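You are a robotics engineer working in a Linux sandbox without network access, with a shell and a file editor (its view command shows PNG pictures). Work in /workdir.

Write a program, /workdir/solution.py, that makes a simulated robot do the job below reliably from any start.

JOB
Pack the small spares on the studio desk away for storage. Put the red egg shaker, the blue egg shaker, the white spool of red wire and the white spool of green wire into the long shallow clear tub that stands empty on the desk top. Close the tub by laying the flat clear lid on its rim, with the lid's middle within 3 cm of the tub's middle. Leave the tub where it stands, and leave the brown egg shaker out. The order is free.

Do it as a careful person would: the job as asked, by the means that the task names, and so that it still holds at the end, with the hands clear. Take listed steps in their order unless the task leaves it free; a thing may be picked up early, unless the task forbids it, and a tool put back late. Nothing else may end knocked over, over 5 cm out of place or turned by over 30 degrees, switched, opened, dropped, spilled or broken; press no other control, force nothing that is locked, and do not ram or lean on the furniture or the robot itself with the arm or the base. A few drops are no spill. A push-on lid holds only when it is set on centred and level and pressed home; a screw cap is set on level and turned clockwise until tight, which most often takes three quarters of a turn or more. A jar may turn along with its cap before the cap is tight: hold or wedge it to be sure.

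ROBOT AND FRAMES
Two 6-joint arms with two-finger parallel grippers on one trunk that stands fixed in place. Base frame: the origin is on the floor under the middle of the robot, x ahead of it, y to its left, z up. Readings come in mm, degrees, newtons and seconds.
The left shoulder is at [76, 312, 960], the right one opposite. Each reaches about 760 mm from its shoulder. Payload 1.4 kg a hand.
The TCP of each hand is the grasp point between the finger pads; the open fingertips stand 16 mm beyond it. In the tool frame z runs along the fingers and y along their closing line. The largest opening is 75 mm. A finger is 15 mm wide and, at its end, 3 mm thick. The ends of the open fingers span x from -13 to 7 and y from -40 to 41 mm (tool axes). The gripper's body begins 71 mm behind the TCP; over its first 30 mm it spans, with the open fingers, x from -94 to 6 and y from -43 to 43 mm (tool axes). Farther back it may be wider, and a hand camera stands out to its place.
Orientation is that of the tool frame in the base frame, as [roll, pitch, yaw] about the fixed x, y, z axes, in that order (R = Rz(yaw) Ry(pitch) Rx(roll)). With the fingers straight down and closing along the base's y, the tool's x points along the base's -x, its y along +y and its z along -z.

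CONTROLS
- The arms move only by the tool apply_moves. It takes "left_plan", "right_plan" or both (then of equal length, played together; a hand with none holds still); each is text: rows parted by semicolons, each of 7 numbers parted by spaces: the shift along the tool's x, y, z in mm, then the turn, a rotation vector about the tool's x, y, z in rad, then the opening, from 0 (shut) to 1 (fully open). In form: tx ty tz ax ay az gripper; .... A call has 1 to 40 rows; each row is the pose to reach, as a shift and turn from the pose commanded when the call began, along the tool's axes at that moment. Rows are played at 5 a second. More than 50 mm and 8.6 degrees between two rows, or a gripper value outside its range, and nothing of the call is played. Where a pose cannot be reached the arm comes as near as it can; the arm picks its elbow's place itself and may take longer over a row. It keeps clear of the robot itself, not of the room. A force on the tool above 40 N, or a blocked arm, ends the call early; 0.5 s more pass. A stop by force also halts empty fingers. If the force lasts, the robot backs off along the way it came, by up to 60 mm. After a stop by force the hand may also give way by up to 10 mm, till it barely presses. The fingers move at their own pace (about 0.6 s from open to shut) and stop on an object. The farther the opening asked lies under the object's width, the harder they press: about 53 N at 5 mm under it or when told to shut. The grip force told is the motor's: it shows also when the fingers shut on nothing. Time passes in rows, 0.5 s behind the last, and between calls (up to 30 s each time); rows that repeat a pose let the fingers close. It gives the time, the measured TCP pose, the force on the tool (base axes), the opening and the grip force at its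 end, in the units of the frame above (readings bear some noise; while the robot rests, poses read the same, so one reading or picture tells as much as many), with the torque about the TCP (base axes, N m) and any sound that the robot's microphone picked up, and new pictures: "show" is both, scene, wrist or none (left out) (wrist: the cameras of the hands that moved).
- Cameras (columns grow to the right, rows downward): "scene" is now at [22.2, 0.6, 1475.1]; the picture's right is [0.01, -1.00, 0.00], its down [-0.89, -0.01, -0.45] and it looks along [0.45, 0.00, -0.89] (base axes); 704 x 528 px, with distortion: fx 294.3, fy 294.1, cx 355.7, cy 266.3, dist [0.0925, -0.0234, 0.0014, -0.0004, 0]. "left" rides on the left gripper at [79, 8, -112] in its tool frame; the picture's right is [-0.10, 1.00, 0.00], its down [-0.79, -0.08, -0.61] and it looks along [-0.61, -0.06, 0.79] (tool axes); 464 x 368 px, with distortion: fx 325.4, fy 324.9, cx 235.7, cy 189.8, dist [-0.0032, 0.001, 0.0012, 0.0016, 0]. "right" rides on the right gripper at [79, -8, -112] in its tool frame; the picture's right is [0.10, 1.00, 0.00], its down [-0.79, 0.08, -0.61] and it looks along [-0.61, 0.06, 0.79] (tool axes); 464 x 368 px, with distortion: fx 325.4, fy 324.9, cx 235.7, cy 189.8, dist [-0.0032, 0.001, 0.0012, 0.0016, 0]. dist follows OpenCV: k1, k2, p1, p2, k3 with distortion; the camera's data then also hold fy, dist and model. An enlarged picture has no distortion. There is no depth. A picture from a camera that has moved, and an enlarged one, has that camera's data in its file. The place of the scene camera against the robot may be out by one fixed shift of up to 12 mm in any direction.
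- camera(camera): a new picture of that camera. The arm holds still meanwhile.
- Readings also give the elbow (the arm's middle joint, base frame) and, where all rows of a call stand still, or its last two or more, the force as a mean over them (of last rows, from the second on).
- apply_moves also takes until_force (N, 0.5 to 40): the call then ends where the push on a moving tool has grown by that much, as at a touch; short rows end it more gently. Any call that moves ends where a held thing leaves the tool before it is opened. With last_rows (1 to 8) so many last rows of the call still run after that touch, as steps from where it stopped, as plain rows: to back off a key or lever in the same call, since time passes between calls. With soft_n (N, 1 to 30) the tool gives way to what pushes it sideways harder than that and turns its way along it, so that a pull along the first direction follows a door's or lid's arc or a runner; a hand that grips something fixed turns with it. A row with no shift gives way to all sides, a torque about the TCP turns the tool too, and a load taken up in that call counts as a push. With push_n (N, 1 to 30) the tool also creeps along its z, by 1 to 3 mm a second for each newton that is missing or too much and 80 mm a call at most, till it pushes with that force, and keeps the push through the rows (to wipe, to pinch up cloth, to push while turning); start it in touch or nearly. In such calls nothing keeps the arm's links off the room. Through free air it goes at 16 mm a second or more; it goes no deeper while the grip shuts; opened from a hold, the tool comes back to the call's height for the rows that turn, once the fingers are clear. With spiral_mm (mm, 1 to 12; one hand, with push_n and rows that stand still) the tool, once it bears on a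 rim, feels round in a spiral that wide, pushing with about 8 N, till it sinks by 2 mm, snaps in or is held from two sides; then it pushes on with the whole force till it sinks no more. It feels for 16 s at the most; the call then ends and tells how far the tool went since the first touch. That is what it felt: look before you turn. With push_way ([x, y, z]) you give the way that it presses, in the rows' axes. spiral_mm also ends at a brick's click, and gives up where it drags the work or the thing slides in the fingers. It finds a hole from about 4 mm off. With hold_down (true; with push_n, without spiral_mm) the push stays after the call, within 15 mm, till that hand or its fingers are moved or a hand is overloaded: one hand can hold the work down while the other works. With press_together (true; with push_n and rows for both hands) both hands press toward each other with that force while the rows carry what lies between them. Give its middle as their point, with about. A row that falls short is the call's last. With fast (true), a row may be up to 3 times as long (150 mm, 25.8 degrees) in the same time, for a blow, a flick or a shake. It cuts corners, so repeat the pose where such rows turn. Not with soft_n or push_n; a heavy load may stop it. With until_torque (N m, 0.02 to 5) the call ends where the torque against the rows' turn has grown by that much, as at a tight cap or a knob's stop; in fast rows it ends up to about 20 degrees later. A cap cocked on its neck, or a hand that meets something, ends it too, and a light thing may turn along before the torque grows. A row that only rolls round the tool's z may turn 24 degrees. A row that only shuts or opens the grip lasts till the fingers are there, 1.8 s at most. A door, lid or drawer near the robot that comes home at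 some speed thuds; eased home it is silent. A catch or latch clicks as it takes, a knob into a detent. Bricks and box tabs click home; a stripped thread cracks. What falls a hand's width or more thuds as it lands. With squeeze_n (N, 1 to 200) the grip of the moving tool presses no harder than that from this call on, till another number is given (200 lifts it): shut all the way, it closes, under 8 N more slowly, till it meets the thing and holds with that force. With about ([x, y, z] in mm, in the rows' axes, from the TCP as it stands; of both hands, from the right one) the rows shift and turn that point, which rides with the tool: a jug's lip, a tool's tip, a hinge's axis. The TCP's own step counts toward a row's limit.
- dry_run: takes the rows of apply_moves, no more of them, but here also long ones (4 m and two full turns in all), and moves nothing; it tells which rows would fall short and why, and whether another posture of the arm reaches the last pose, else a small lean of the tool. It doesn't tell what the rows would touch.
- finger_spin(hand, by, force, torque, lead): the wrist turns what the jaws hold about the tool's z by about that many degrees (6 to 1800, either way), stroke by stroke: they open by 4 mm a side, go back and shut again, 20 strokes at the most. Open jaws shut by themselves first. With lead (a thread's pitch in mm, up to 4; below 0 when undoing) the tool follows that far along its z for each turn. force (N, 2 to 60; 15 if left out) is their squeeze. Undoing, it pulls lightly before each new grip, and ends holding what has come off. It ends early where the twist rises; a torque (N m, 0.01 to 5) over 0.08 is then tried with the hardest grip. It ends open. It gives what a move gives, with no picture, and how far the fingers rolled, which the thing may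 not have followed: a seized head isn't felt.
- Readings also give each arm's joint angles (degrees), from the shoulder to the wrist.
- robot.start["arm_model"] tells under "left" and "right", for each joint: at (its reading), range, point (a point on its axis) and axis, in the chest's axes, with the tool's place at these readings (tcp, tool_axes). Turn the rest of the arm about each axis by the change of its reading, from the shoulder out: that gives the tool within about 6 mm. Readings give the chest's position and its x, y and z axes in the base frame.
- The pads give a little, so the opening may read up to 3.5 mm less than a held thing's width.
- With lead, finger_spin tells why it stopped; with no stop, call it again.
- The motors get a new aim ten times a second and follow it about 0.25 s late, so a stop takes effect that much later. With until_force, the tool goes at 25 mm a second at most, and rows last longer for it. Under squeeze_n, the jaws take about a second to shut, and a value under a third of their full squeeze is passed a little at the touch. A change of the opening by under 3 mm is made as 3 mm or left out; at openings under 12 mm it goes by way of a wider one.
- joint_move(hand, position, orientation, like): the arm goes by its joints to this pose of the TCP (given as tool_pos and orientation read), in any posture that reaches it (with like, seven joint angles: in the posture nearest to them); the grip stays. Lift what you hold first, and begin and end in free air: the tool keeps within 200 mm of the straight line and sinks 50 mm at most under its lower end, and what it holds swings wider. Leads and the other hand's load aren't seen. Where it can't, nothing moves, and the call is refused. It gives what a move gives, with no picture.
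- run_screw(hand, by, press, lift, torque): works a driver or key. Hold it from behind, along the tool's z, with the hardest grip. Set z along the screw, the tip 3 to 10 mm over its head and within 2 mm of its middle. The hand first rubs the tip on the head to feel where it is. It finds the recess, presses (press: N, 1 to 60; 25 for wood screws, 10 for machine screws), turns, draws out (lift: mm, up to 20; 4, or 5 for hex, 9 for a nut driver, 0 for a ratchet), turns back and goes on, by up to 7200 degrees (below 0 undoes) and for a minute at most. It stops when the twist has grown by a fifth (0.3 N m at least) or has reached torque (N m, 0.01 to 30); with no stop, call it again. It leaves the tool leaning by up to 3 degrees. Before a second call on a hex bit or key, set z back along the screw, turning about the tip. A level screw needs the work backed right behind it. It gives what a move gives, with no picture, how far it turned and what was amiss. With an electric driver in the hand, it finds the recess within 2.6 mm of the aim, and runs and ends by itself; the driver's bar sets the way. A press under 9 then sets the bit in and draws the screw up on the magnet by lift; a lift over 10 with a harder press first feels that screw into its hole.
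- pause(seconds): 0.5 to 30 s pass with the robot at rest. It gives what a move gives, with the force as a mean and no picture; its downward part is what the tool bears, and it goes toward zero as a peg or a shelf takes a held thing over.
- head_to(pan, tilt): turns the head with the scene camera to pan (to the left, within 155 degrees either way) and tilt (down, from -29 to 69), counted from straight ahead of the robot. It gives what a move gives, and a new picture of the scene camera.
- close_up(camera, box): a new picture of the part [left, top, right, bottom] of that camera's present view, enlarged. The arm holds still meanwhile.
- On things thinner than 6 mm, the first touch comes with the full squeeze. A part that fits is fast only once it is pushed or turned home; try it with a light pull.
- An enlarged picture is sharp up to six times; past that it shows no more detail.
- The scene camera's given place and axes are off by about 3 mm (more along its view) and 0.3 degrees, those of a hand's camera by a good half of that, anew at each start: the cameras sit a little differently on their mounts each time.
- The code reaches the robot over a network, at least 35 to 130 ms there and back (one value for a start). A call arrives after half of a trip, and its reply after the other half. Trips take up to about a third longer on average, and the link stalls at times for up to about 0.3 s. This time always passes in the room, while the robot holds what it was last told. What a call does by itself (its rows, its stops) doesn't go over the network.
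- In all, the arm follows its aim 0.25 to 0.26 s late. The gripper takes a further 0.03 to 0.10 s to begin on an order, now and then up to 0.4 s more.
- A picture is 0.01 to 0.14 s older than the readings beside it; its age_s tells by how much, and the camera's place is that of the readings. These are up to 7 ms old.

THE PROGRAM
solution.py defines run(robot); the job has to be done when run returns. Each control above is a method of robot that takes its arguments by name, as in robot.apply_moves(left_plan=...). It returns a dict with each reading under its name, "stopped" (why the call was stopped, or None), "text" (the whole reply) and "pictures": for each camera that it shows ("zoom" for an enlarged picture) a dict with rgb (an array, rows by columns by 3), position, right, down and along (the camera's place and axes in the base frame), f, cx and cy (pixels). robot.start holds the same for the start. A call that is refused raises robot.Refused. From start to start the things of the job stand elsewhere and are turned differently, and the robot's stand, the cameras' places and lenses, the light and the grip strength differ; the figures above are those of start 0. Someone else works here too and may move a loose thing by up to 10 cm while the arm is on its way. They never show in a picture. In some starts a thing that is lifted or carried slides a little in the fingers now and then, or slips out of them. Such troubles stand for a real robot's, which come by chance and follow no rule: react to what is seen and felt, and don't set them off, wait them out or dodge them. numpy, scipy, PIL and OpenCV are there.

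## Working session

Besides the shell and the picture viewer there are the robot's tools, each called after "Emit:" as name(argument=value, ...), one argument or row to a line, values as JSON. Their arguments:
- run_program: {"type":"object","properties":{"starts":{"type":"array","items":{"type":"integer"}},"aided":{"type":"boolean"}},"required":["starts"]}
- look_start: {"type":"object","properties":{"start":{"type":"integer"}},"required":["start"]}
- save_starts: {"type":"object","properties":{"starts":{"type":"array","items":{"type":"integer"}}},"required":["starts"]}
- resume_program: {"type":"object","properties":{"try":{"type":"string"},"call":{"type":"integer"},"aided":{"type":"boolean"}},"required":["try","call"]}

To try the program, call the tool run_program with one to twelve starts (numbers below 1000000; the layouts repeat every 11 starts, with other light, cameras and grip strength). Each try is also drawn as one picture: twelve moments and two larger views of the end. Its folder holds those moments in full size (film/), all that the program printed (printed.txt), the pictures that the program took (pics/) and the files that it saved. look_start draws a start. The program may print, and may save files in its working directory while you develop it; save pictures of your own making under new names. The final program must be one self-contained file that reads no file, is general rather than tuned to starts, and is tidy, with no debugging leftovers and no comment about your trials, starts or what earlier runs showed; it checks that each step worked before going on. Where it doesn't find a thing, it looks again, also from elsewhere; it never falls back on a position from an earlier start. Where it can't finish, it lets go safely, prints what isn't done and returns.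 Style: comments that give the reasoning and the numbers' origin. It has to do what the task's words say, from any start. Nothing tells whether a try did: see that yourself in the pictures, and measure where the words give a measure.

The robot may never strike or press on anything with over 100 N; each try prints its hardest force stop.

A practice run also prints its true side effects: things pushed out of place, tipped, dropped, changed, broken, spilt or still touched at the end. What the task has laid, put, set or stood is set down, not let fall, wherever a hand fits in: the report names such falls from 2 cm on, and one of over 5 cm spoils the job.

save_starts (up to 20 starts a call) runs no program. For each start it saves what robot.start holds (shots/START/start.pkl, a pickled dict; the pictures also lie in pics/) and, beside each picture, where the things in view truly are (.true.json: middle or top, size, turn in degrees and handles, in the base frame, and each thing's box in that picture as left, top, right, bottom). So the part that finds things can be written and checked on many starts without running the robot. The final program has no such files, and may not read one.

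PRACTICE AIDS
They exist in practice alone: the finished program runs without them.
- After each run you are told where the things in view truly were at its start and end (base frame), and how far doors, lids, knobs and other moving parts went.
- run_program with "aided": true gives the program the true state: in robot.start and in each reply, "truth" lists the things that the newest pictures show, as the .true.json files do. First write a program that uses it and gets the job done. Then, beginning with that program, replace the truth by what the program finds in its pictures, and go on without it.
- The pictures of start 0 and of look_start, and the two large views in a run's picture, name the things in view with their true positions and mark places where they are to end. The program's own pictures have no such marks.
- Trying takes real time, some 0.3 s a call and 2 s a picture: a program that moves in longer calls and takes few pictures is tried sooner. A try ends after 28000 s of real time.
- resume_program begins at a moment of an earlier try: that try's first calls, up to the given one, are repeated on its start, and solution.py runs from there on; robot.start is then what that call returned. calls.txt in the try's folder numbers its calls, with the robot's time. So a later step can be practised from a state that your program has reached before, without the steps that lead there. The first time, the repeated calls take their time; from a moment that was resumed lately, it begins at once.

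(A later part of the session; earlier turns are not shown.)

```bash
cd /workdir/dev && cat p3_plan.py p4_see.py
```

```text
# ---------------------------------------------------------------- what stands on the desk

class Block:
    """A block with rounded corners that rises from the desk to top; distances are negative inside."""

    def __init__(self, centre, yaw, half, top, rounding=0.0):
        self.centre, self.yaw, self.half = np.array(centre[:2], float), yaw, np.array(half, float)
        self.axes, self.top, self.rounding = turn(2, yaw), top, rounding

    def local(self, points):
        return (points[..., :2] - self.centre) @ self.axes[:2, :2]

    def world(self, local, z):
        xy = np.asarray(local, float) @ self.axes[:2, :2].T + self.centre
        return np.concatenate([xy, np.full(xy.shape[:-1] + (1,), float(z))], -1)

    def outside(self, points):
        over = np.abs(self.local(points)) - self.half + self.rounding
        return length(np.maximum(over, 0)) + np.minimum(over.max(-1), 0) - self.rounding

    def beside(self, points):
        return self.outside(points)

    def distance(self, points):
        beside, above = self.beside(points), points[..., 2] - self.top
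        return np.hypot(np.maximum(beside, 0), np.maximum(above, 0)) + np.minimum(np.maximum(beside, above), 0)


class Tub(Block):
    """Its x runs along it to the robot's left, its y toward the robot. Only the walls are in the way."""

    def __init__(self, centre, yaw):
        super().__init__(centre, yaw % 180, TUB_HALF, RIM, rounding=18)

    def beside(self, points):
        out = self.outside(points)
        # The walls' inner face lies 8 mm inside the rim's edge at the top, 16 mm at the floor.
        return np.maximum(out, -out - np.interp(points[..., 2], [DESK, RIM], [16, 8]))


class Thing(Block):
    """An egg or a spool, by its name in SPARES; axis is the one about which it is round."""

    def __init__(self, name, middle, axis=UP):
        self.name, self.middle, self.axis = name, middle, axis
        self.colour, self.kind = name.split()
        self.width = WIDTH[self.kind]
        super().__init__(middle, 0, [self.width / 2] * 2, DESK + HEIGHT[self.kind] + TUB_FLOOR, self.width / 2)


def clearance(balls, position, axes, obstacles):
    """The least gap between the hand and the obstacles or the desk, which only the fingertips may near."""
    centres, radii = placed(balls, position, axes)
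    room = (centres[..., 2] - radii - DESK)[..., balls[:, 2] < -30].min(-1)
    for obstacle in obstacles:
        room = np.minimum(room, (obstacle.distance(centres) - radii).min(-1))
    return room


# ---------------------------------------------------------------- planning the spares

# Straight down, an arm reaches only about 510 mm from its base, so the hand mostly has to lean.
# Its camera then hangs low behind the fingers and needs room, too.
LEANS = np.arange(5.0, 51.0, 5.0)
PADS = np.array([-5.0, 0.0, 0.0])  # the middle of the finger pads, in the tool frame
STAND_OFFS = (75.0, 35.0, 0.0)     # where the hand looks on its way in
LOOSE = 13.0                       # an opening this much over a thing's width is clear of it
Pick = namedtuple("Pick", "score axes lean opening room")
Place = namedtuple("Place", "score middle axes lean swing room")
Plan = namedtuple("Plan", "score thing arm pick place")


def grasp_position(kind, middle, axes):
    """The TCP for a grip. A spool is taken 8 mm over its middle, so the fingertips clear the desk."""
    return middle + (8 if kind == "spool" else 0) * UP - axes @ PADS


def way_out(axes):
    """Mostly back along the fingers, which keeps the thing in the hand camera's view; a little upward."""
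    return unit(UP - 2 * axes[..., 2])


def roominess(room):
    """Scores a gap: each millimetre counts the more, the fewer there are. Errors are about 7 mm."""
    return -30 * np.exp(-np.maximum(room, -30) / 7)


def ease(spare, swing):
    """Scores a posture: away from the joints' limits, and with the wrist fairly straight."""
    return 0.3 * np.minimum(spare, 12) - 0.01 * np.abs(swing)


def plan_picks(arm, thing, obstacles):
    """For each lean at which the arm reaches the thing, the best Pick."""
    picks = []
    for lean in LEANS:
        swing = np.arange(-100, 101, 10.0)
        axes = leaning(arm.heading_to(thing.middle) + swing, lean)
        positions = grasp_position(thing.kind, thing.middle, axes)
        spare = np.minimum(arm.spare(positions, axes), arm.spare(positions + 30 * UP, axes))
        options = []
        for opening in (min(thing.width + 22, FULL_OPENING), thing.width + LOOSE):
            hand = hand_shape(opening, arm.side)
            room = np.min([clearance(hand, positions + off * way_out(axes), axes, obstacles) for off in STAND_OFFS], axis=0)
            score = roominess(room) + ease(spare, swing) - 0.03 * lean + 0.3 * (opening - thing.width)
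            score += 0.01 * arm.side * thing.centre[1]  # the arm on the thing's side need not cross the tub
            options += [Pick(score[i], axes[i], lean, opening, room[i]) for i in np.flatnonzero(spare > 3)]
        picks += best(options)
    return picks


def plan_places(arm, thing, tub, obstacles):
    """Places on a grid over the tub's floor, at every lean and swing that the arm reaches."""
    along, across, swing, lean = grid(np.arange(-120, 121, 15.0), (-36, -18, 0, 18, 36), np.arange(-60, 61, 15.0), LEANS)
    middles = tub.world(np.c_[along, across], DESK + TUB_FLOOR + MIDDLE[thing.kind])
    axes = leaning(arm.heading_to(middles) + swing, lean)
    positions = grasp_position(thing.kind, middles, axes)
    spare = arm.spare(positions, axes)
    room = np.min([o.beside(middles) for o in [tub, *obstacles]], axis=0) - thing.width / 2
    ok = np.flatnonzero((spare > 3) & (room > 3))
    hand = hand_shape(thing.width + LOOSE, arm.side)
    room[ok] = np.minimum(room[ok], clearance(hand, positions[ok], axes[ok], [tub, *obstacles]))
    score = roominess(room) + ease(spare, swing)
    return [Place(score[i], middles[i], axes[i], lean[i], swing[i], room[i]) for i in ok if room[i] > 0]


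def best(options, count=1):
    return sorted(options, key=lambda option: -option.score)[:count]


def plan_moves(arm, thing, picks, tub, obstacles):
    """Plans that join the picks to places, the best three for each spot in the tub.

    Set down at the lean it was taken with, a thing stays upright; up to 20 degrees off it still
    settles gently, a spool more surely than an egg.
    """
    cost, spots = 0.3 if thing.kind == "egg" else 0.1, {}
    for place in plan_places(arm, thing, tub, obstacles) if picks else ():
        spots.setdefault((*place.middle, round(place.swing / 45)), []).extend(
            Plan(pick.score + place.score - cost * abs(pick.lean - place.lean), thing, arm, pick, place)
            for pick in picks if abs(pick.lean - place.lean) <= 20)
    return [plan for plans in spots.values() for plan in best(plans)]


def gaps_between(earlier, later):
    """For each pair of plans, the gap that the earlier thing leaves to the later thing and its hand."""
    first, second = earlier[0].thing, later[0].thing
    spots = np.array([plan.place.middle for plan in earlier])
    gaps = []
    for _, _, arm, _, place in later:
        centres, radii = placed(hand_shape(second.width + LOOSE, arm.side),
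                                grasp_position(second.kind, place.middle, place.axes), place.axes)
        # Moving the hand one way is the same as moving the earlier thing the other way, to its spot.
        hand = (first.distance(centres - (spots - first.middle)[:, None] * [1, 1, 0]) - radii).min(-1)
        gaps.append(np.minimum(hand, length(spots - place.middle) - (first.width + second.width) / 2))
    return np.transpose(gaps)


def plan_packing(arms, loose, tub, obstacles):
    """A Plan for each loose thing that can be reached, in order, with the places chosen together.

    Near things go first, as they stand where the hand has to be for far ones.
    """
    loose = sorted(loose, key=lambda thing: min(length(thing.centre - arm.base[:2]) for arm in arms))
    choices, sets, totals = [], np.zeros((1, 0), int), np.zeros(1)
    for i, thing in reversed(list(enumerate(loose))):
        plans = [plan for arm in arms for plan in
                 plan_moves(arm, thing, plan_picks(arm, thing, [tub, *obstacles, *loose[i + 1:]]), tub, obstacles)]
        if not plans:
            continue
        # Each of this thing's plans is joined to each set of plans for the later ones; the best sets stay.
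        plans = best(plans, 200)
        joined = totals + np.array([plan.score for plan in plans])[:, None]
        for later, chosen in zip(choices, sets.T):
            joined += roominess(gaps_between(plans, later))[:, chosen]
        own, others = np.unravel_index(np.argsort(-joined, axis=None)[:4000], joined.shape)
        choices, sets, totals = [plans, *choices], np.c_[own, sets[others]], joined[own, others]
    return [plans[i] for plans, i in zip(choices, sets[0])]


# ---------------------------------------------------------------- finding things in pictures

Fit = namedtuple("Fit", "share centre axes")  # share: how much of the outline was seen, 0 to 1


def haze(camera):
    """Clear plastic lays a blue-grey veil over what is behind it: more blue, also against the red."""
    return np.dstack([camera.rgb[..., 2], camera.rgb[..., 2] - 0.6 * camera.rgb[..., 0]])


def whiteness(camera):
    return camera.rgb.min(-1, keepdims=True)


def straight_edge(a, b, count, inward):
    return [(*point, *inward, 0) for point in np.linspace(a, b, count)]


def round_edge(radius, count, inward):
    return [(radius * np.cos(a), radius * np.sin(a), 0, -inward * np.cos(a), -inward * np.sin(a), 0)
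            for a in np.arange(count) * 2 * np.pi / count]


class Outline:
    """Edge points of a known shape, each with the direction in which all channels of a feature rise.

    contrast is the rise, in grey levels, at which an edge counts in full.
    """

    def __init__(self, edges, feature, contrast):
        edges = np.array(edges, float)
        self.points, self.inward = edges[:, :3], edges[:, 3:]
        self.feature, self.contrast = feature, contrast

    def sweep(self, camera, centre, axes, span, yaws=(0,), cell=2.0, keep_off=()):
        """The best Fit among all shifts within span, and the given turns, in the shape's own plane."""
        image, gap = self.feature(camera), 1.5 * cell
        half = np.ceil(np.broadcast_to(span, 2) / cell).astype(int)
        pad = int(length(self.points[:, :2]).max() / cell) + 3
        flat = centre + np.dstack(np.meshgrid(*[np.arange(-h - pad, h + pad + 1) * cell for h in half],
                                              indexing="ij")) @ axes[:, :2].T
        planes = {z: np.moveaxis(camera.sample(image, flat + z * axes[:, 2]), -1, 0).copy()
                  for z in set(self.points[:, 2])}
        centres = flat[pad:-pad, pad:-pad]
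        allowed = np.ones(centres.shape[:2], bool)
        for block in keep_off:
            allowed &= block.outside(centres) > 0

        def at(point):
            i, j = np.round(point[:2] / cell).astype(int) + pad
            return planes[point[2]][:, i:i + centres.shape[0], j:j + centres.shape[1]]

        fits = []
        for spin in turn(2, yaws):
            # Capping each point's rise keeps a few bright edges from outvoting a whole faint outline.
            total = allowed * sum(np.fmin(np.fmax((at(p + gap * n) - at(p - gap * n)).min(0), 0), self.contrast)
                                  for p, n in zip(self.points @ spin.T, self.inward @ spin.T))
            peak = np.unravel_index(np.argmax(cv2.GaussianBlur(total, (0, 0), 0.8)), total.shape)
            fits.append(Fit(total[peak] / self.contrast / len(self.points), centres[peak], axes @ spin))
        return max(fits, key=lambda fit: fit.share)

    def refine(self, camera, start, play, windows=(7, 4, 2.5)):
        """Draws a Fit to the nearest edges, which are sought in ever narrower windows.

        play is how far it may be off along and about the shape's own axes; 0 holds that part fixed.
        """
        image, play, change = self.feature(camera), np.array(play, float), np.zeros(6)

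        def posed(change):
            step = change * play
            return start.centre + start.axes @ step[:3], start.axes @ from_rotvec(np.radians(step[3:]))

        for window in windows:
            centre, axes = posed(change)
            points, inward = centre + self.points @ axes.T, self.inward @ axes.T
            along = np.cross(inward, axes[:, 2])
            offsets = np.arange(-window - 1, window + 1.1, 0.25)
            strip = points[:, None] + offsets[:, None] * inward[:, None]
            profile = np.mean([camera.sample(image, strip + s * along[:, None]) for s in (-1.5, 0, 1.5)], axis=0)
            rise = np.nan_to_num((profile[:, 8:] - profile[:, :-8]).min(-1))  # over 2 mm
            seen = rise.max(1) > 0.3 * self.contrast
            if seen.sum() < 8:
                return Fit(0.0, centre, axes)
            # An edge that is seen fixes a plane through the camera, in which its point has to lie.
            edge = points + offsets[4:-4][rise.argmax(1), None] * inward
            normal = unit(np.cross(edge - camera.position, along))[seen]

            def misses(change):
                centre, axes = posed(change)
                return np.r_[((centre + self.points[seen] @ axes.T - camera.position) * normal).sum(1), 0.5 * change]

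            result = least_squares(misses, change, loss="cauchy", f_scale=window / 5)
            change = result.x
        return Fit((np.abs(result.fun[:-6]) < 1.0).sum() / len(seen), *posed(change))


def tub_outline(count):
    """As seen from the robot: the far and the two short sides of the rim, and the foot of the near wall."""
    (a, b), foot = TUB_HALF, DESK - RIM
    return Outline(straight_edge((28 - a, -b, 0), (a - 28, -b, 0), 2 * count, (0, 1))
                   + straight_edge((a, 24 - b, 0), (a, b - 24, 0), count, (-1, 0))
                   + straight_edge((-a, 24 - b, 0), (-a, b - 24, 0), count, (1, 0))
                   + straight_edge((38 - a, b - 14, foot), (a - 38, b - 14, foot), count, (0, -1)), haze, 14)


def lid_outline(count, eye=(0, 0), feature=haze, contrast=14):
    """About the lid's middle, x along it. A side that faces the eye (in those axes) ends at its lower edge."""
    edges = []
    for axis, sign in ((0, 1), (0, -1), (1, 1), (1, -1)):
        out, along = sign * LEVEL[axis], LEVEL[1 - axis] * (LID_HALF[1 - axis] - 6)
        faces_eye = sign * eye[axis] > LID_HALF[axis]
        # The veil fades over the bevelled last millimetre.
        middle = out * (LID_HALF[axis] - 1.2) + UP * LID_THICK * (-0.5 if faces_eye else 0.5)
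        edges += straight_edge(middle - along, middle + along, count * (1 + axis), -out[:2])
    return Outline(edges, feature, contrast)


FLANGE = Outline(round_edge(28.0, 32, 1) + round_edge(7.3, 10, -1), whiteness, 30)  # a spool's top, with its hole


def wire_colour(camera, middle):
    """The colour of the wire under a spool's top flange, on the side that faces the camera."""
    toward = unit((camera.position - middle) * [1, 1, 0])
    points = middle - 3 * UP + 22 * turn(2, np.linspace(-40, 40, 9)) @ toward
    red, green, _ = np.median(np.nan_to_num(camera.sample(camera.rgb, points)), axis=0)
    return "red" if red > 1.12 * green else "green"


def find_spools(camera, centre, span, count, play=(5, 5, 0, 0, 0, 0), axes=LEVEL):
    """Up to count spools with their middles within span of centre: (share, Thing), the clearest first."""
    found = []
    for _ in range(count):
        taken = [Block(thing.centre, 0, (45, 45), 0, 45) for _, thing in found]
        fit = FLANGE.sweep(camera, centre + MIDDLE["spool"] * axes[:, 2], axes, span, cell=1.5, keep_off=taken)
        fit = FLANGE.refine(camera, fit, play, (4, 3, 2))
        if fit.share < 0.6:
            break
        middle = fit.centre - MIDDLE["spool"] * fit.axes[:, 2]
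        found.append((fit.share, Thing(wire_colour(camera, middle) + " spool", middle, fit.axes[:, 2])))
    return found


EGG_RADIUS = 20.8  # half the width of the ellipse that best follows an egg's outline


def egg_tint(camera, colour):
    """How much a pixel is of the egg's colour, whatever its brightness: wood and grey are below 0.1."""
    red, green, blue = np.moveaxis(camera.rgb, -1, 0)
    if colour == "red":  # wood is red, too, but has much more green than blue
        return (red - 2 * green + np.minimum(blue, green + 12)) / (red + 10) - 0.20
    return (blue - red) / (blue + 10) - 0.05


def sight_plane(camera, point):
    sight = unit(point - camera.position)
    across = unit(np.cross(sight, camera.axes[:, 1]))
    return np.array([across, np.cross(sight, across)])


def fit_egg(camera, tint, middle):
    """Fits an ellipse to where the tint drops off, along spokes: (share seen, middle by its width)."""
    angles = np.arange(48) * np.pi / 24
    spokes = np.c_[np.cos(angles), np.sin(angles)]
    terms = np.c_[np.ones(48), np.cos(2 * angles), np.sin(2 * angles), spokes]  # size, stretch, shift
    shape = np.array([EGG_RADIUS + 2, 0, 0])
    for window in (9, 5, 3):
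        plane = sight_plane(camera, middle)
        radii = (terms[:, :3] @ shape)[:, None] + np.arange(-window - 1, window + 1.1, 0.25)
        profile = camera.sample(tint, middle + radii[..., None] * (spokes @ plane)[:, None])
        drop = np.nan_to_num(profile[:, :-8] - profile[:, 8:])
        edge, seen = radii[np.arange(48), drop.argmax(1) + 4], drop.max(1) > 0.04
        if seen.sum() < 20:
            return 0.0, middle
        result = least_squares(lambda v: (terms @ v - edge)[seen], np.r_[shape, 0, 0], loss="cauchy", f_scale=window / 6)
        narrow, wide = result.x[0] + np.hypot(*result.x[1:3]) * np.array([-1, 1])
        if wide > 1.5 * narrow:  # from the side, an egg is 1.3 times as long as wide
            return 0.0, middle
        scale = EGG_RADIUS / narrow
        middle, shape = camera.position + (middle + result.x[3:] @ plane - camera.position) * scale, result.x[:3] * scale
    return (np.abs(result.fun) < 1.2).sum() / 48, middle


def find_egg(camera, colour, plausible):
    """The clearest egg of that colour whose middle passes plausible(): (share, Thing), or None."""
    tint, found = egg_tint(camera, colour), []
    for level in (0.32, 0.2, 0.1):  # behind the tub's wall the colours are paler
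        mask = cv2.morphologyEx((tint > level).astype(np.uint8), cv2.MORPH_OPEN, np.ones((5, 5), np.uint8))
        for contour in cv2.findContours(mask, cv2.RETR_EXTERNAL, cv2.CHAIN_APPROX_NONE)[0]:
            if len(contour) < 30:
                continue
            # A first guess of the distance from the patch's area, as it appears at a distance of 1.
            rays = camera.rays(contour)
            sight = unit(rays.mean(0))
            flat = (rays @ sight_plane(camera, camera.position + sight).T).astype(np.float32)
            guess = camera.position + sight * (EGG_RADIUS + 2) / np.sqrt(cv2.contourArea(flat) / np.pi + 1e-9)
            if plausible(guess, 0.3 * length(guess - camera.position)):
                share, middle = fit_egg(camera, tint, guess)
                if share > 0.55 and plausible(middle, 0.07 * length(middle - camera.position)):
                    found.append((share + level, Thing(colour + " egg", middle)))
    return max(found, key=lambda pair: pair[0], default=None)
```

```bash
cd /workdir/dev && cat p5_eyes.py p6_spares.py
```

```text
# ---------------------------------------------------------------- the scene camera

HEAD_POSES = ((0, 52), (25, 44), (-25, 44), (0, 64))  # (pan, tilt); the first has the desk in the middle
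# The part of the desk that the arms reach, as two overlapping halves: (middle, half size).
SEARCH_AREAS = (((585, 300), (205, 330)), ((585, -250), (205, 330)))


class Scene:
    """What the scene camera knows: the tub, the lid and the spares."""

    def __init__(self, robot):
        self.robot, self.head, self.view = robot, None, None
        self.shift = np.zeros(3)  # the camera is up to 12 mm from where it is said to be
        self.shifts = []
        self.tub, self.lid, self.spares = None, None, {}

    def face(self, head):
        if head != self.head:
            self.head, self.view = head, self.robot.head_to(pan=head[0], tilt=head[1])["pictures"]["scene"]

    def box(self, centre, half, z, yaw=0.0):
        """The part of the picture, 4 by 3, that shows a level rectangle."""
        pixels = Camera(self.view, self.shift).project(Block(centre, yaw, half, z).world(CORNERS * half, z))
        size = np.array(self.view["rgb"].shape[1::-1]) - 1.0
        reach = size / 2 * min((np.ptp(pixels, axis=0) / size).max(), 1.0)
        middle = np.clip((pixels.min(0) + pixels.max(0)) / 2, reach, size - reach)
        return [int(v) for v in (*(middle - reach), *(middle + reach))]

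    def close_up(self, box):
        return Camera(self.robot.close_up(camera="scene", box=box)["pictures"]["zoom"], self.shift)

    def search(self, look, what):
        """Tries look() from one pose of the head after another, till it returns true."""
        found = False
        for head in HEAD_POSES:
            self.face(head)
            found = look()
            if found:
                break
        self.face(HEAD_POSES[0])
        if not found:
            raise Setback(f"{what} is not to be seen")

    def learn(self, miss):
        """Takes in by how much a hand found a thing beside the place that this camera gave."""
        self.shifts.append(self.shift[:2] + miss[:2])

    def survey(self):
        """A fresh look at everything; the arms have to be parked."""
        if self.shifts:  # the added zero halves the weight of the first, single measurement
            self.shift[:2] = np.median([np.zeros(2), *self.shifts], axis=0)
        self.search(self.find_tub, "the tub")
        self.search(self.find_lid, "the lid")

    def find_tub(self):
        if self.tub is None or not self.follow_tub(0.7):
            camera = self.close_up(self.box((585, 0), (205, 560), RIM))
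            fit = tub_outline(6).sweep(camera, np.array([585, 0, RIM]), LEVEL, (170, 400), range(45, 136, 2), cell=3)
            camera = self.close_up(self.box(fit.centre, TUB_HALF + 40, RIM, yaw_of(fit.axes)))
            fit = tub_outline(16).refine(camera, fit, (10, 10, 10, 0, 0, 3))
            if fit.share < 0.6 or abs(fit.centre[2] - RIM) > 30:
                return False
            # The rim's apparent size gives its height; what that misses by is the camera's error in height.
            self.shift[2] += RIM - fit.centre[2]
            self.tub = Tub(fit.centre, yaw_of(fit.axes))
        return True

    def follow_tub(self, least):
        """Finds the tub again within 110 mm of where it was, if that share of its outline shows."""
        camera = self.close_up(self.box(self.tub.centre, TUB_HALF + 110, RIM, self.tub.yaw))
        fit = tub_outline(8).sweep(camera, at_height(self.tub.centre, RIM), self.tub.axes, 110, range(-14, 15, 2))
        fit = tub_outline(16).refine(camera, fit, (10, 10, 0, 0, 0, 3))
        if fit.share >= least:
            self.tub = Tub(fit.centre, yaw_of(fit.axes))
        return fit.share >= least

    def find_lid(self):
        """Seeks the lid near where it was last seen, then on either side of the tub, turned any way."""
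        off_tub = [Block(self.tub.centre, self.tub.yaw, TUB_HALF / 2, RIM)]
        areas = [(centre, (205, 330), LEVEL, range(-90, 90, 3)) for centre in ((585, -330), (585, 330))]
        if self.lid:
            areas.insert(0, (self.lid.centre, (30, 30), turn(2, yaw_of(self.lid.axes)), range(-6, 7, 3)))
        for centre, span, axes, yaws in areas:
            camera = self.close_up(self.box(centre, np.add(span, 110), LID_ON_BOX))
            fit = lid_outline(5).sweep(camera, at_height(centre, LID_ON_BOX), axes, span, yaws, cell=3, keep_off=off_tub)
            camera = self.close_up(self.box(fit.centre, LID_HALF + 30, LID_ON_BOX, yaw_of(fit.axes)))
            outline = lid_outline(14, (camera.position - fit.centre) @ fit.axes)
            fit = outline.refine(camera, fit, (10, 10, 2, 0, 0, 3))
            if fit.share > 0.6:
                self.lid = fit
                return True
        return False

    def find_spares(self, camera, centre, span):
        """The spares that a picture shows standing within span of centre, by name."""
        def on_desk(point, slack):
            foot = camera.slide(point, DESK + MIDDLE["egg"])
            return length(point - foot) < slack + 10 and (np.abs(foot[:2] - centre) < span).all()

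        eggs = [find_egg(camera, colour, on_desk) for colour in ("red", "blue")]
        spools = find_spools(camera, at_height(centre, DESK + MIDDLE["spool"]), span, 2)
        found = {}
        for _, thing in [*filter(None, eggs), *reversed(spools)]:
            z = DESK + MIDDLE[thing.kind]
            middle = camera.slide(thing.middle, z)
            if self.tub.outside(middle) < 0:
                middle = camera.slide(middle, z + TUB_FLOOR)
            found[thing.name] = Thing(thing.name, middle)
        return found

    def list_spares(self):
        """Looks over the desk. A spare that was in the tub and is not seen outside it is still in there."""
        found = {thing.name: thing for thing in self.packed()}
        for centre, span in SEARCH_AREAS:
            found.update(self.find_spares(self.close_up(self.box(centre, span, DESK)), centre, span))
        self.spares = found
        return len(found) == len(SPARES)

    def packed(self):
        return [thing for thing in self.spares.values() if self.tub.outside(thing.middle) < -15]

    def loose(self):
        return [thing for thing in self.spares.values() if self.tub.outside(thing.middle) >= -15]

    def lid_block(self):
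        return Block(self.lid.centre, yaw_of(self.lid.axes), LID_HALF, self.lid.centre[2] + LID_THICK / 2)


# ---------------------------------------------------------------- packing the spares

SPARE_SQUEEZE = 25  # N: holds these light things firmly without squeezing the egg out


def withdraw(arm):
    """Takes the empty hand straight up, then out of the way."""
    arm.rise(min(arm.position[2] + 40, CRUISE))
    arm.rise()
    arm.park()


def sight(arm, thing, middle, axes=LEVEL):
    """The thing as the hand's camera sees it within about 30 mm of middle, or None.

    Its distance comes from its size. So its place against the fingers is right to about 2 mm,
    although the hand itself lies some degrees from where it is read.
    """
    camera = arm.look()
    if thing.kind == "egg":
        found = find_egg(camera, thing.colour, lambda point, slack: length(point - middle) < 25 + slack)
    else:
        found = next(iter(find_spools(camera, middle, 30, 1, (5, 5, 8, 5, 5, 0), axes)), None)
    return found and Thing(thing.name, found[1].middle, found[1].axis)


def approach(scene, plan, leeway):
    """Brings the open fingers round the thing, looking on the way in; returns where the thing is."""
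    _, thing, arm, pick, _ = plan
    middle, back = thing.middle, way_out(pick.axes)
    start = grasp_position(thing.kind, middle, pick.axes) + STAND_OFFS[0] * back
    above = at_height(start, max(start[2], CRUISE))
    arm.move(above, arm.within_reach(above, pick.axes), by_joints=True, opening=pick.opening, step=42)
    arm.note_lag()
    for off in STAND_OFFS:
        arm.reach(grasp_position(thing.kind, middle, pick.axes) + off * back, pick.axes, tolerance=6 if off else 4, step=20)
        seen = sight(arm, thing, middle)
        if seen is None and not off:
            break  # from so near, a leaning hand sees a spool's top too flat; the grip will tell
        if seen is None or length(seen.middle - thing.middle) > leeway:
            raise Setback(f"the {thing.name} is not where it was seen")
        middle = seen.middle
    arm.reach(grasp_position(thing.kind, middle, pick.axes), pick.axes, tolerance=2, step=10)
    if length(middle - thing.middle) < 15:
        scene.learn(middle - thing.middle)
    return middle


def holds_spare(arm):
    return arm.opening > 20  # the narrowest grip is a spool by its flanges, 30 mm


def check_hold(arm, thing):
    if not holds_spare(arm):
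        raise Setback(f"the {thing.name} is not in the {arm.name} hand")


def lower(arm, position, axes):
    """Goes from cruising height straight down to the pose, as nearly in its axes as reach allows."""
    near = position + 40 * UP
    arm.reach(near, arm.within_reach(near, axes), tolerance=4, step=20)
    arm.reach(position + 12 * UP, axes, tolerance=2.5, step=10)
    arm.move(position, axes, step=5)


def hover(arm, position, axes):
    above = at_height(position, CRUISE)
    arm.reach(above, arm.within_reach(above, axes), tolerance=8, by_joints=True)


def carry_into_tub(scene, plan, middle):
    """Lifts the gripped thing, which stands at middle, and lowers it onto the tub's floor."""
    _, thing, arm, pick, place = plan
    height_error = middle[2] - thing.middle[2]  # of this arm's readings
    held, held_axes = (middle - arm.position) @ arm.axes, arm.axes.T
    arm.rise(arm.position[2] + 40)
    arm.rise()
    tub = scene.tub
    hover(arm, grasp_position(thing.kind, place.middle, place.axes), place.axes)
    check_hold(arm, thing)
    # The arm hides up to half of the rim, which is enough to tell whether the tub is still there.
    if scene.follow_tub(0.45) and length(scene.tub.centre - tub.centre) > 10:
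        raise Setback("the tub has been moved")
    scene.tub = tub

    # The thing may have slid in the fingers; its lowest point is to meet the floor.
    axis = held_axes[:, 2]
    seen = sight(arm, thing, arm.position + arm.axes @ held, arm.axes @ held_axes)
    if seen:
        held = (seen.middle - arm.position) @ arm.axes
        axis = seen.axis @ arm.axes if thing.kind == "spool" else axis
    tilt = np.radians(tilt_of(place.axes @ axis))
    over_floor = MIDDLE[thing.kind]
    if thing.kind == "spool":
        over_floor = over_floor * np.cos(tilt) + thing.width / 2 * np.sin(tilt)
    z = DESK + TUB_FLOOR + over_floor - (place.axes @ held)[2] + height_error
    lower(arm, at_height(grasp_position(thing.kind, place.middle, place.axes), z - 1), place.axes)
    check_hold(arm, thing)
    return Thing(thing.name, at_height(arm.position + arm.axes @ held, place.middle[2]))


def pack(scene, plan, leeway):
    """Moves one spare into the tub. After a setback, what is still in the hand goes back where it stood."""
    thing, arm = plan.thing, plan.arm
    try:
        middle = approach(scene, plan, leeway)
        origin = arm.position, arm.axes
        try:
            arm.grip(0, rows=5, squeeze_n=SPARE_SQUEEZE)
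            check_hold(arm, thing)
            scene.spares[thing.name] = carry_into_tub(scene, plan, middle)
        except Setback:
            arm.grip(0)
            if holds_spare(arm):
                arm.rise()
                hover(arm, *origin)
                lower(arm, *origin)
            raise
        finally:
            arm.grip(thing.width + LOOSE)
    finally:
        withdraw(arm)


def seek_with_hands(scene, arms):
    """Looks for missing spares with the hands' cameras, which see behind things that hide them from the head."""
    for arm in arms:
        for y in (450, 250, 50):
            position = np.array([470, arm.side * y, CRUISE + 70])
            # At this lean the camera, which looks 38 degrees ahead of the fingers, is on the desk's middle.
            arm.move(position, arm.within_reach(position, leaning(arm.heading_to(position), 0)), by_joints=True)
            centre, span = (585, 1.3 * arm.side * y), (205, 200)
            scene.spares = {**scene.find_spares(arm.look(), centre, span), **scene.spares}
        arm.park()


def pack_spares(scene, arms):
    """Packs whatever a fresh look finds outside the tub, till nothing is left or can be done."""
    setbacks = dict.fromkeys(SPARES, 0)
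    for _ in range(4 * len(SPARES)):
        scene.survey()
        scene.list_spares()
        if len(scene.spares) < len(SPARES) and not scene.loose():
            try:
                scene.search(scene.list_spares, "a spare")
            except Setback:
                seek_with_hands(scene, arms)
        plans = plan_packing(arms, scene.loose(), scene.tub, [scene.lid_block(), *scene.packed()])
        plans = [plan for plan in plans if setbacks[plan.thing.name] < 5]
        if not plans:
            return
        name = plans[0].thing.name
        try:
            # Camera and arm disagree by up to 18 mm; more means that the thing has been moved, unless it recurs.
            pack(scene, plans[0], leeway=18 + 6 * setbacks[name])
        except Setback as setback:
            print(f"Trying again: {setback}.")
            setbacks[name] += 1
```

```bash
cd /workdir/dev && cat p7_lid.py rec.py lib.py an.py
```

```text
# ---------------------------------------------------------------- the lid

# The lid is pinched by a long edge, one finger over it and one under it, where it overhangs its box.
BITE = 17.0         # how far the fingertips reach in over the edge
LID_OPENING = 70.0
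LID_ENTRY = 22.0    # the TCP comes in this much over the lid; the lower finger still passes 10 mm under it
BOX_EDGE = 155.0    # from the gripped edge to the box's far edge, about which the lid tips
LAY_TILT = 5.0      # the far edge touches the rim first
LID_CRUISE = RIM + 60
# The lid overhangs the rim by just 3 mm. To leave the lower finger a way out it is laid this far
# toward the robot, and then pushed to the middle.
LAY_OFFSET = BITE - 1
Pinch = namedtuple("Pinch", "score arm lid point axes tilt")  # point and axes: the tool in the lid's frame


def tool_pose(pinch, centre, lid_axes):
    return centre + lid_axes @ pinch.point, lid_axes @ pinch.axes


def entry_pose(pinch, back):
    """The open hand at the resting lid, back mm outside its place on the edge."""
    axes = turn(2, yaw_of(pinch.lid.axes))
    position = pinch.lid.centre + pinch.lid.axes @ pinch.point + axes @ [0, back, LID_ENTRY]
    return position, axes @ turn(0, pinch.tilt) @ pinch.axes


def over_tub(tub, z):
    """The lid's pose for laying it down, with its middle at height z."""
    return tub.world([0, LAY_OFFSET], z), tub.axes @ turn(0, LAY_TILT)


def carry_path(pinch, tub):
    """The tool's poses while the lid's middle goes straight to the tub and the lid turns on the way."""
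    start, goal = at_height(pinch.lid.centre, LID_CRUISE), over_tub(tub, LID_CRUISE)[0]
    yaw = yaw_of(pinch.lid.axes)
    swing = (tub.yaw - yaw + 180) % 360 - 180
    return lambda s: tool_pose(pinch, start + s * (goal - start), turn(2, yaw + s * swing) @ turn(0, LAY_TILT))


def plan_pinch(arms, lid, tub):
    """The best Pinch that an arm can take and hold all the way to the tub, or None.

    The hand lies nearly level, so it is tipped up as far as it takes to clear the tub.
    """
    pinches = []
    for arm in arms:
        hand = hand_shape(LID_OPENING, arm.side)
        for edge, flip, along, slant, tilt in zip(*grid((0, 180), (1, -1), range(-130, 131, 20), (-30, -15, 0, 15, 30), (8, 12, 16))):
            axes = turn(2, slant) @ np.array([[flip, 0, 0], [0, 0, -1], [0, flip, 0]])
            pinch = Pinch(0, arm, lid._replace(axes=lid.axes @ turn(2, edge)),
                          np.array([along, LID_HALF[1] + 16 - BITE, 0]), axes, tilt)  # the tips are 16 beyond the TCP
            entries = [entry_pose(pinch, back) for back in (0, 30)]
            if arm.spare(*entries[0]) < 2:
                continue
            poses = [*entries, *map(carry_path(pinch, tub), np.linspace(0, 1, 6)), tool_pose(pinch, *over_tub(tub, LID_ON_TUB))]
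            spare = arm.spare(*map(np.array, zip(*poses))).min()
            room = min(clearance(hand, *pose, [tub]) for pose in entries)
            if spare > 2 and room > 0:
                # Far from the lid's middle, or aslant, its weight twists the grip more.
                score = roominess(room) + min(spare, 10) - 0.02 * abs(along) - 0.1 * abs(slant) - 0.4 * tilt
                pinches.append(pinch._replace(score=score))
    return next(iter(best(pinches)), None)


class TubView:
    """Sees the lid over the tub by what it adds to a picture of the open tub, whose own edges so drop out."""

    def __init__(self, scene):
        self.scene, self.tub = scene, scene.tub
        self.box = scene.box(self.tub.centre, TUB_HALF + 70, RIM + 20, self.tub.yaw)
        self.open_tub = haze(scene.close_up(self.box))

    def find(self, centre, axes, play):
        """The lid's Fit within 50 mm and 15 degrees of that pose, or None."""
        camera = self.scene.close_up(self.box)
        outline = lid_outline(14, (camera.position - centre) @ axes, lambda camera: haze(camera) - self.open_tub, 8)
        fit = outline.sweep(camera, centre, axes, 50, range(-15, 16))
        fit = outline.refine(camera, fit, play, (10, 7, 4, 2.5))
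        return fit if fit.share > 0.5 else None

    def find_resting(self):
        return self.find(at_height(self.tub.centre, LID_ON_TUB), self.tub.axes, (10, 10, 3, 2, 1, 3))

    def offset(self, lid):
        """How far the lid's middle lies to the left and toward the robot of the tub's, and its turn."""
        return self.tub.local(lid.centre), yaw_of(self.tub.axes.T @ lid.axes)


def holds_lid(arm):
    return arm.opening > 1.5  # the pads give by up to 3.5 of its 6 mm


def check_lid(arm):
    if not holds_lid(arm):
        raise Setback("the lid is not in the hand")


def take_lid(pinch):
    arm = pinch.arm
    position, axes = entry_pose(pinch, 30)
    arm.reach(position + 80 * UP, axes, tolerance=8, by_joints=True, opening=LID_OPENING, step=42)
    arm.reach(position, axes, step=20)
    position, axes = entry_pose(pinch, 0)
    arm.reach(position, axes, tolerance=2, step=10)
    # The closing lower finger tips the lid up; the hand rises with it till lid and fingers are parallel.
    rise = BOX_EDGE * np.tan(np.radians(pinch.tilt)) - LID_ENTRY - 1
    arm.move(position + rise * UP, axes, opening=10, step=1.5 * max(rise, 1) / 8, squeeze_n=200)
    arm.grip(0)
    check_lid(arm)


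def lay_lid(pinch, view):
    """Carries the pinched lid over the tub and lowers it till its far edge is on the rim."""
    arm, path = pinch.arm, carry_path(pinch, view.tub)
    arm.reach(*path(0), tolerance=6, step=15)  # under the load the arm sags by centimetres at first
    check_lid(arm)
    arm.follow(lambda s: (path(s)[0] + arm.lag, arm.lag_axes @ path(s)[1]), step=22)
    arm.note_lag()
    touch = LID_ON_TUB + LID_HALF[1] * np.sin(np.radians(LAY_TILT))
    for z in (touch + 25, touch + 12, touch + 12, touch + 12):
        check_lid(arm)
        # Seeing the lid against the tub takes out the errors of the arm and any slide in the fingers.
        axes = arm.axes @ pinch.axes.T
        lid = view.find(arm.position - axes @ pinch.point, axes, (10, 10, 8, 5, 4, 3))
        if lid is None:
            raise Setback("the lid is not to be seen over the tub")
        pinch = pinch._replace(point=(arm.position - lid.centre) @ lid.axes, axes=lid.axes.T @ arm.axes)
        centre, axes = over_tub(view.tub, z)
        if length(lid.centre - centre) < 3 and np.degrees(length(rotvec(lid.axes @ axes.T))) < 1.2:
            break
        arm.reach(*tool_pose(pinch, centre, axes), tolerance=2, step=10)
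    arm.move(*tool_pose(pinch, *over_tub(view.tub, touch - 2)), step=4)
    check_lid(arm)


def release_lid(arm):
    """The lower finger lets the near edge down as the grip slowly opens; then the hand backs out level."""
    for opening in (14, 22, 30, 40, 50):
        arm.grip(opening, rows=2)
    arm.move(arm.aim - arm.lag - 40 * unit(arm.axes[:, 2] * [1, 1, 0]), step=10)


def move_lid(scene, arms, view):
    """Moves the lid onto the tub. After a setback, a lid that is still in the hand goes back on its box."""
    pinch = plan_pinch(arms, scene.lid, scene.tub)
    if pinch is None:
        raise Setback("no hand can take the lid where it lies")
    arm = pinch.arm
    try:
        take_lid(pinch)
        origin = arm.position, arm.axes
        try:
            lay_lid(pinch, view)
        except Setback:
            arm.grip(0)
            if holds_lid(arm):
                path = carry_path(pinch, view.tub)
                back = min(np.linspace(0, 1, 21), key=lambda s: length(path(s)[0] - arm.position))
                arm.reach(*path(back), tolerance=8, step=15)
                arm.follow(lambda s: (path(back - s * back)[0] + arm.lag, arm.lag_axes @ path(back - s * back)[1]), step=22)
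                arm.move(*origin, step=10)
            raise
    finally:
        release_lid(arm)
        withdraw(arm)


def push_lid(arms, view, lid, axis):
    """Slides the resting lid along its x (0) or y (1) to the tub's middle, with shut fingertips."""
    offset, yaw = view.offset(lid)
    side = np.sign(offset[axis])
    axes = turn(2, yaw_of(lid.axes))
    way = -side * axes[:, axis]
    # A push of d at a lever e turns the lid by about d e / (190 mm)^2; that takes out its turn as well.
    lever = np.clip(np.radians(yaw) * 190**2 / abs(offset[axis]), -0.6 * LID_HALF[1 - axis], 0.6 * LID_HALF[1 - axis])
    edge = lid.centre - LID_HALF[axis] * way + lever * np.cross(UP, way)
    # Leaning by 45 degrees the fingers' sloping front stands upright, so the height matters little.
    tool = leaning(view.tub.yaw - 90, 45)
    contact = np.array([-19.0, 0, 10]) if axis else np.array([-5.0, 0, 6]) + 6 * way @ tool
    position = edge - tool @ contact
    arm = max(arms, key=lambda arm: arm.spare(position, tool))
    try:
        above = at_height(position - 15 * way, CRUISE + 20)
        arm.reach(above, arm.within_reach(above, tool), tolerance=8, by_joints=True, opening=0, step=42)
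        arm.reach(position - 15 * way, tool, tolerance=2, step=15)
        # Where the fingers meet the edge is known to 5 mm, so the first stroke stops that much short.
        stroke = 15 + abs(offset[axis]) - 5
        for _ in range(4):
            arm.move(arm.aim - arm.lag + stroke * way, step=4)
            lid = view.find_resting()
            stroke = min(side * view.offset(lid)[0][axis], 10) if lid else 0
            if stroke < 2:
                break
        arm.move(arm.aim - arm.lag - 20 * way, step=10)
    finally:
        withdraw(arm)


def close_tub(scene, arms):
    """Lays the lid on the tub and centres it. Returns its offset and turn as last seen, or None."""
    view = TubView(scene)
    for _ in range(3):
        try:
            move_lid(scene, arms, view)
        except Setback as setback:
            print(f"Trying again: {setback}.")
        if view.find_resting():
            break
        scene.survey()
    for attempt in range(4):
        lid = view.find_resting()
        if lid is None:
            return None
        offset, yaw = view.offset(lid)
        # Along the tub first, while both ends of the rim carry the lid. No hand gets behind the far edge.
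        axis = 0 if abs(offset[0]) > 7 else 1 if offset[1] > 5 else None
        if axis is None or attempt == 3:
            return offset, yaw
        push_lid(arms, view, lid, axis)


def run(robot):
    scene, arms = Scene(robot), [Arm(robot, "left"), Arm(robot, "right")]
    lid = None
    try:
        for arm in arms:
            arm.move(arm.position + [-15, 0, 60])  # the hands start low, just before the desk and the lid
            arm.park()
        pack_spares(scene, arms)
        lid = close_tub(scene, arms)
    except (Setback, robot.Refused) as trouble:
        print(f"Stopped: {trouble}.")
    for name in set(SPARES) - {thing.name for thing in scene.packed()}:
        print(f"Not done: the {name} was not seen in the tub.")
    if lid is None or length(lid[0]) > 30:
        print("Not done: the lid does not lie on the middle of the tub.")
    else:
        print(f"The lid lies {length(lid[0]):.0f} mm from the tub's middle, turned by {lid[1]:.1f} degrees.")


# ---- dev recorder
import pickle as _pickle, sys as _sys, time as _time
class _Rec:
    def __init__(s, robot):
        s._r=robot; s.start=robot.start; s.Refused=robot.Refused; s.log=[('start',{},robot.start,'')]
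    def __getattr__(s,n):
        def call(**k):
            f=_sys._getframe(1);st=[]
            while f and f.f_code.co_name!='run': st.append(f.f_code.co_name);f=f.f_back
            r=getattr(s._r,n)(**k)
            q=dict(r)
            if q.get('pictures'): q['pictures']={c:{**p,'rgb':None,'png':cv2.imencode('.png',np.array(p['rgb']))[1]} for c,p in q['pictures'].items()}
            s.log.append((n,k,q,'/'.join(st[::-1])))
            return r
        return call
    def note(s,what,*v): s.log.append(('note',{'what':what,'v':v},{},'note'))
def _plain(v):
    if isinstance(v,Arm): return v.name
    if isinstance(v,Block): return {k:_plain(x) for k,x in vars(v).items()}
    if hasattr(v,'_asdict'): return {k:_plain(x) for k,x in v._asdict().items()}
    if isinstance(v,(list,tuple)): return [_plain(x) for x in v]
    return v
_run=run
def run(robot):
    r=_Rec(robot)
    def spy(owner,name):
        f=owner[name] if isinstance(owner,dict) else getattr(owner,name)
        def g(*a,**k):
            v=f(*a,**k);r.note(name,_plain(v));return v
        owner.__setitem__(name,g) if isinstance(owner,dict) else setattr(owner,name,g)
    for n in('sight','plan_packing','plan_pinch'): spy(globals(),n)
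    spy(TubView,'find')
    _ls=Scene.list_spares
    def ls(s):
        v=_ls(s);r.note('survey',_plain(s.tub),_plain(s.lid),_plain(list(s.spares.values())),s.shift.copy());return v
    Scene.list_spares=ls
    try: _run(r)
    finally: _pickle.dump(r.log,open('log.pkl','wb'))
import pickle,time,json,glob,sys
import numpy as np
np.set_printoptions(precision=1,suppress=True,linewidth=200)
def yaw(a): return round(np.degrees(np.arctan2(a[1,0],a[0,0])),1)
def tilt(a): return np.degrees(a[:2,2])
def load(run): return pickle.load(open(f'/workdir/runs/{run}/log.pkl','rb'))
def things(r):
    t=r.get('truth') or []
    return [a for a in (t['things'] if isinstance(t,dict) else t) if 'centre' in a and 'size' in a]
def tagged(log,tag): return [r for n,k,r,t in log if t==tag and r.get('pictures')]
def pic(p):
    import cv2
    return {**p,'rgb':cv2.imdecode(p['png'],1)} if p.get('png') is not None else p
from lib import *
from scipy.spatial.transform import Rotation
# an.py RUN [first last] : detailed trace
log=load(sys.argv[1]);lo,hi=(int(sys.argv[2]),int(sys.argv[3])) if len(sys.argv)>3 else (0,1e9);arm='left';c=0
for i,(n,k,r,tag) in enumerate(log):
    if n not in('note','start'):c+=1
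    if n=='apply_moves': arm='left' if 'left_plan' in k else 'right'
    if not lo<=i<=hi:continue
    tag='/'.join(t for t in tag.split('/') if t not in('play','follow','move','pack_spares','close_tub','g','<lambda>','ls'))
    if n=='note':
        w,v=k['what'],k['v'];v0=v[0]
        if w=='sight': print(i,'   sight',v0 and (v0['middle'],v0['axis']))
        elif w=='find': print(i,'   lid',v0 and (round(v0['share'],2),v0['centre'],yaw(v0['axes']),tilt(v0['axes'])))
        elif w=='survey': print(i,'   survey tub',v0['centre'],round(v0['yaw'],1),'lid',round(v[1]['share'],2),v[1]['centre'],[(t['name'],t['middle'][:2]) for t in v[2]],'shift',v[3])
        elif w=='plan_packing' and v0: p=v0[0];print(i,'   plan',p['thing']['name'],p['arm'],p['pick']['lean'],round(p['pick']['room']),p['place']['lean'],round(p['place']['room']),p['place']['middle'])
        elif w=='plan_pinch' and v0: print(i,'   pinch',v0['arm'],v0['point'],v0['tilt'])
    elif n=='apply_moves':
        print(i,f'c{c}',tag,f"t{r['t']:.0f}",arm[0],np.array(r[arm+'_tool_pos']),'F',np.array(r[arm+'_force']),'o',r[arm+'_opening'],r['stopped'] or '')
    elif r.get('truth'):
        T=things(r);tcp=np.array(r.get(arm+'_tool_pos',[0,0,0]))
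        print(i,f'c{c}',tag,n,' '.join(f"{t['name'].split()[-1][:3]}{np.array(t['centre']).astype(int)}y{t['yaw']:.0f}t{t['tilt']}" for t in T if t['name'] in('tub lid','clear tub','egg shaker','wire spool') and t['centre'][2]<1100 and t['centre'][0]<800).replace('  ',' '))
```

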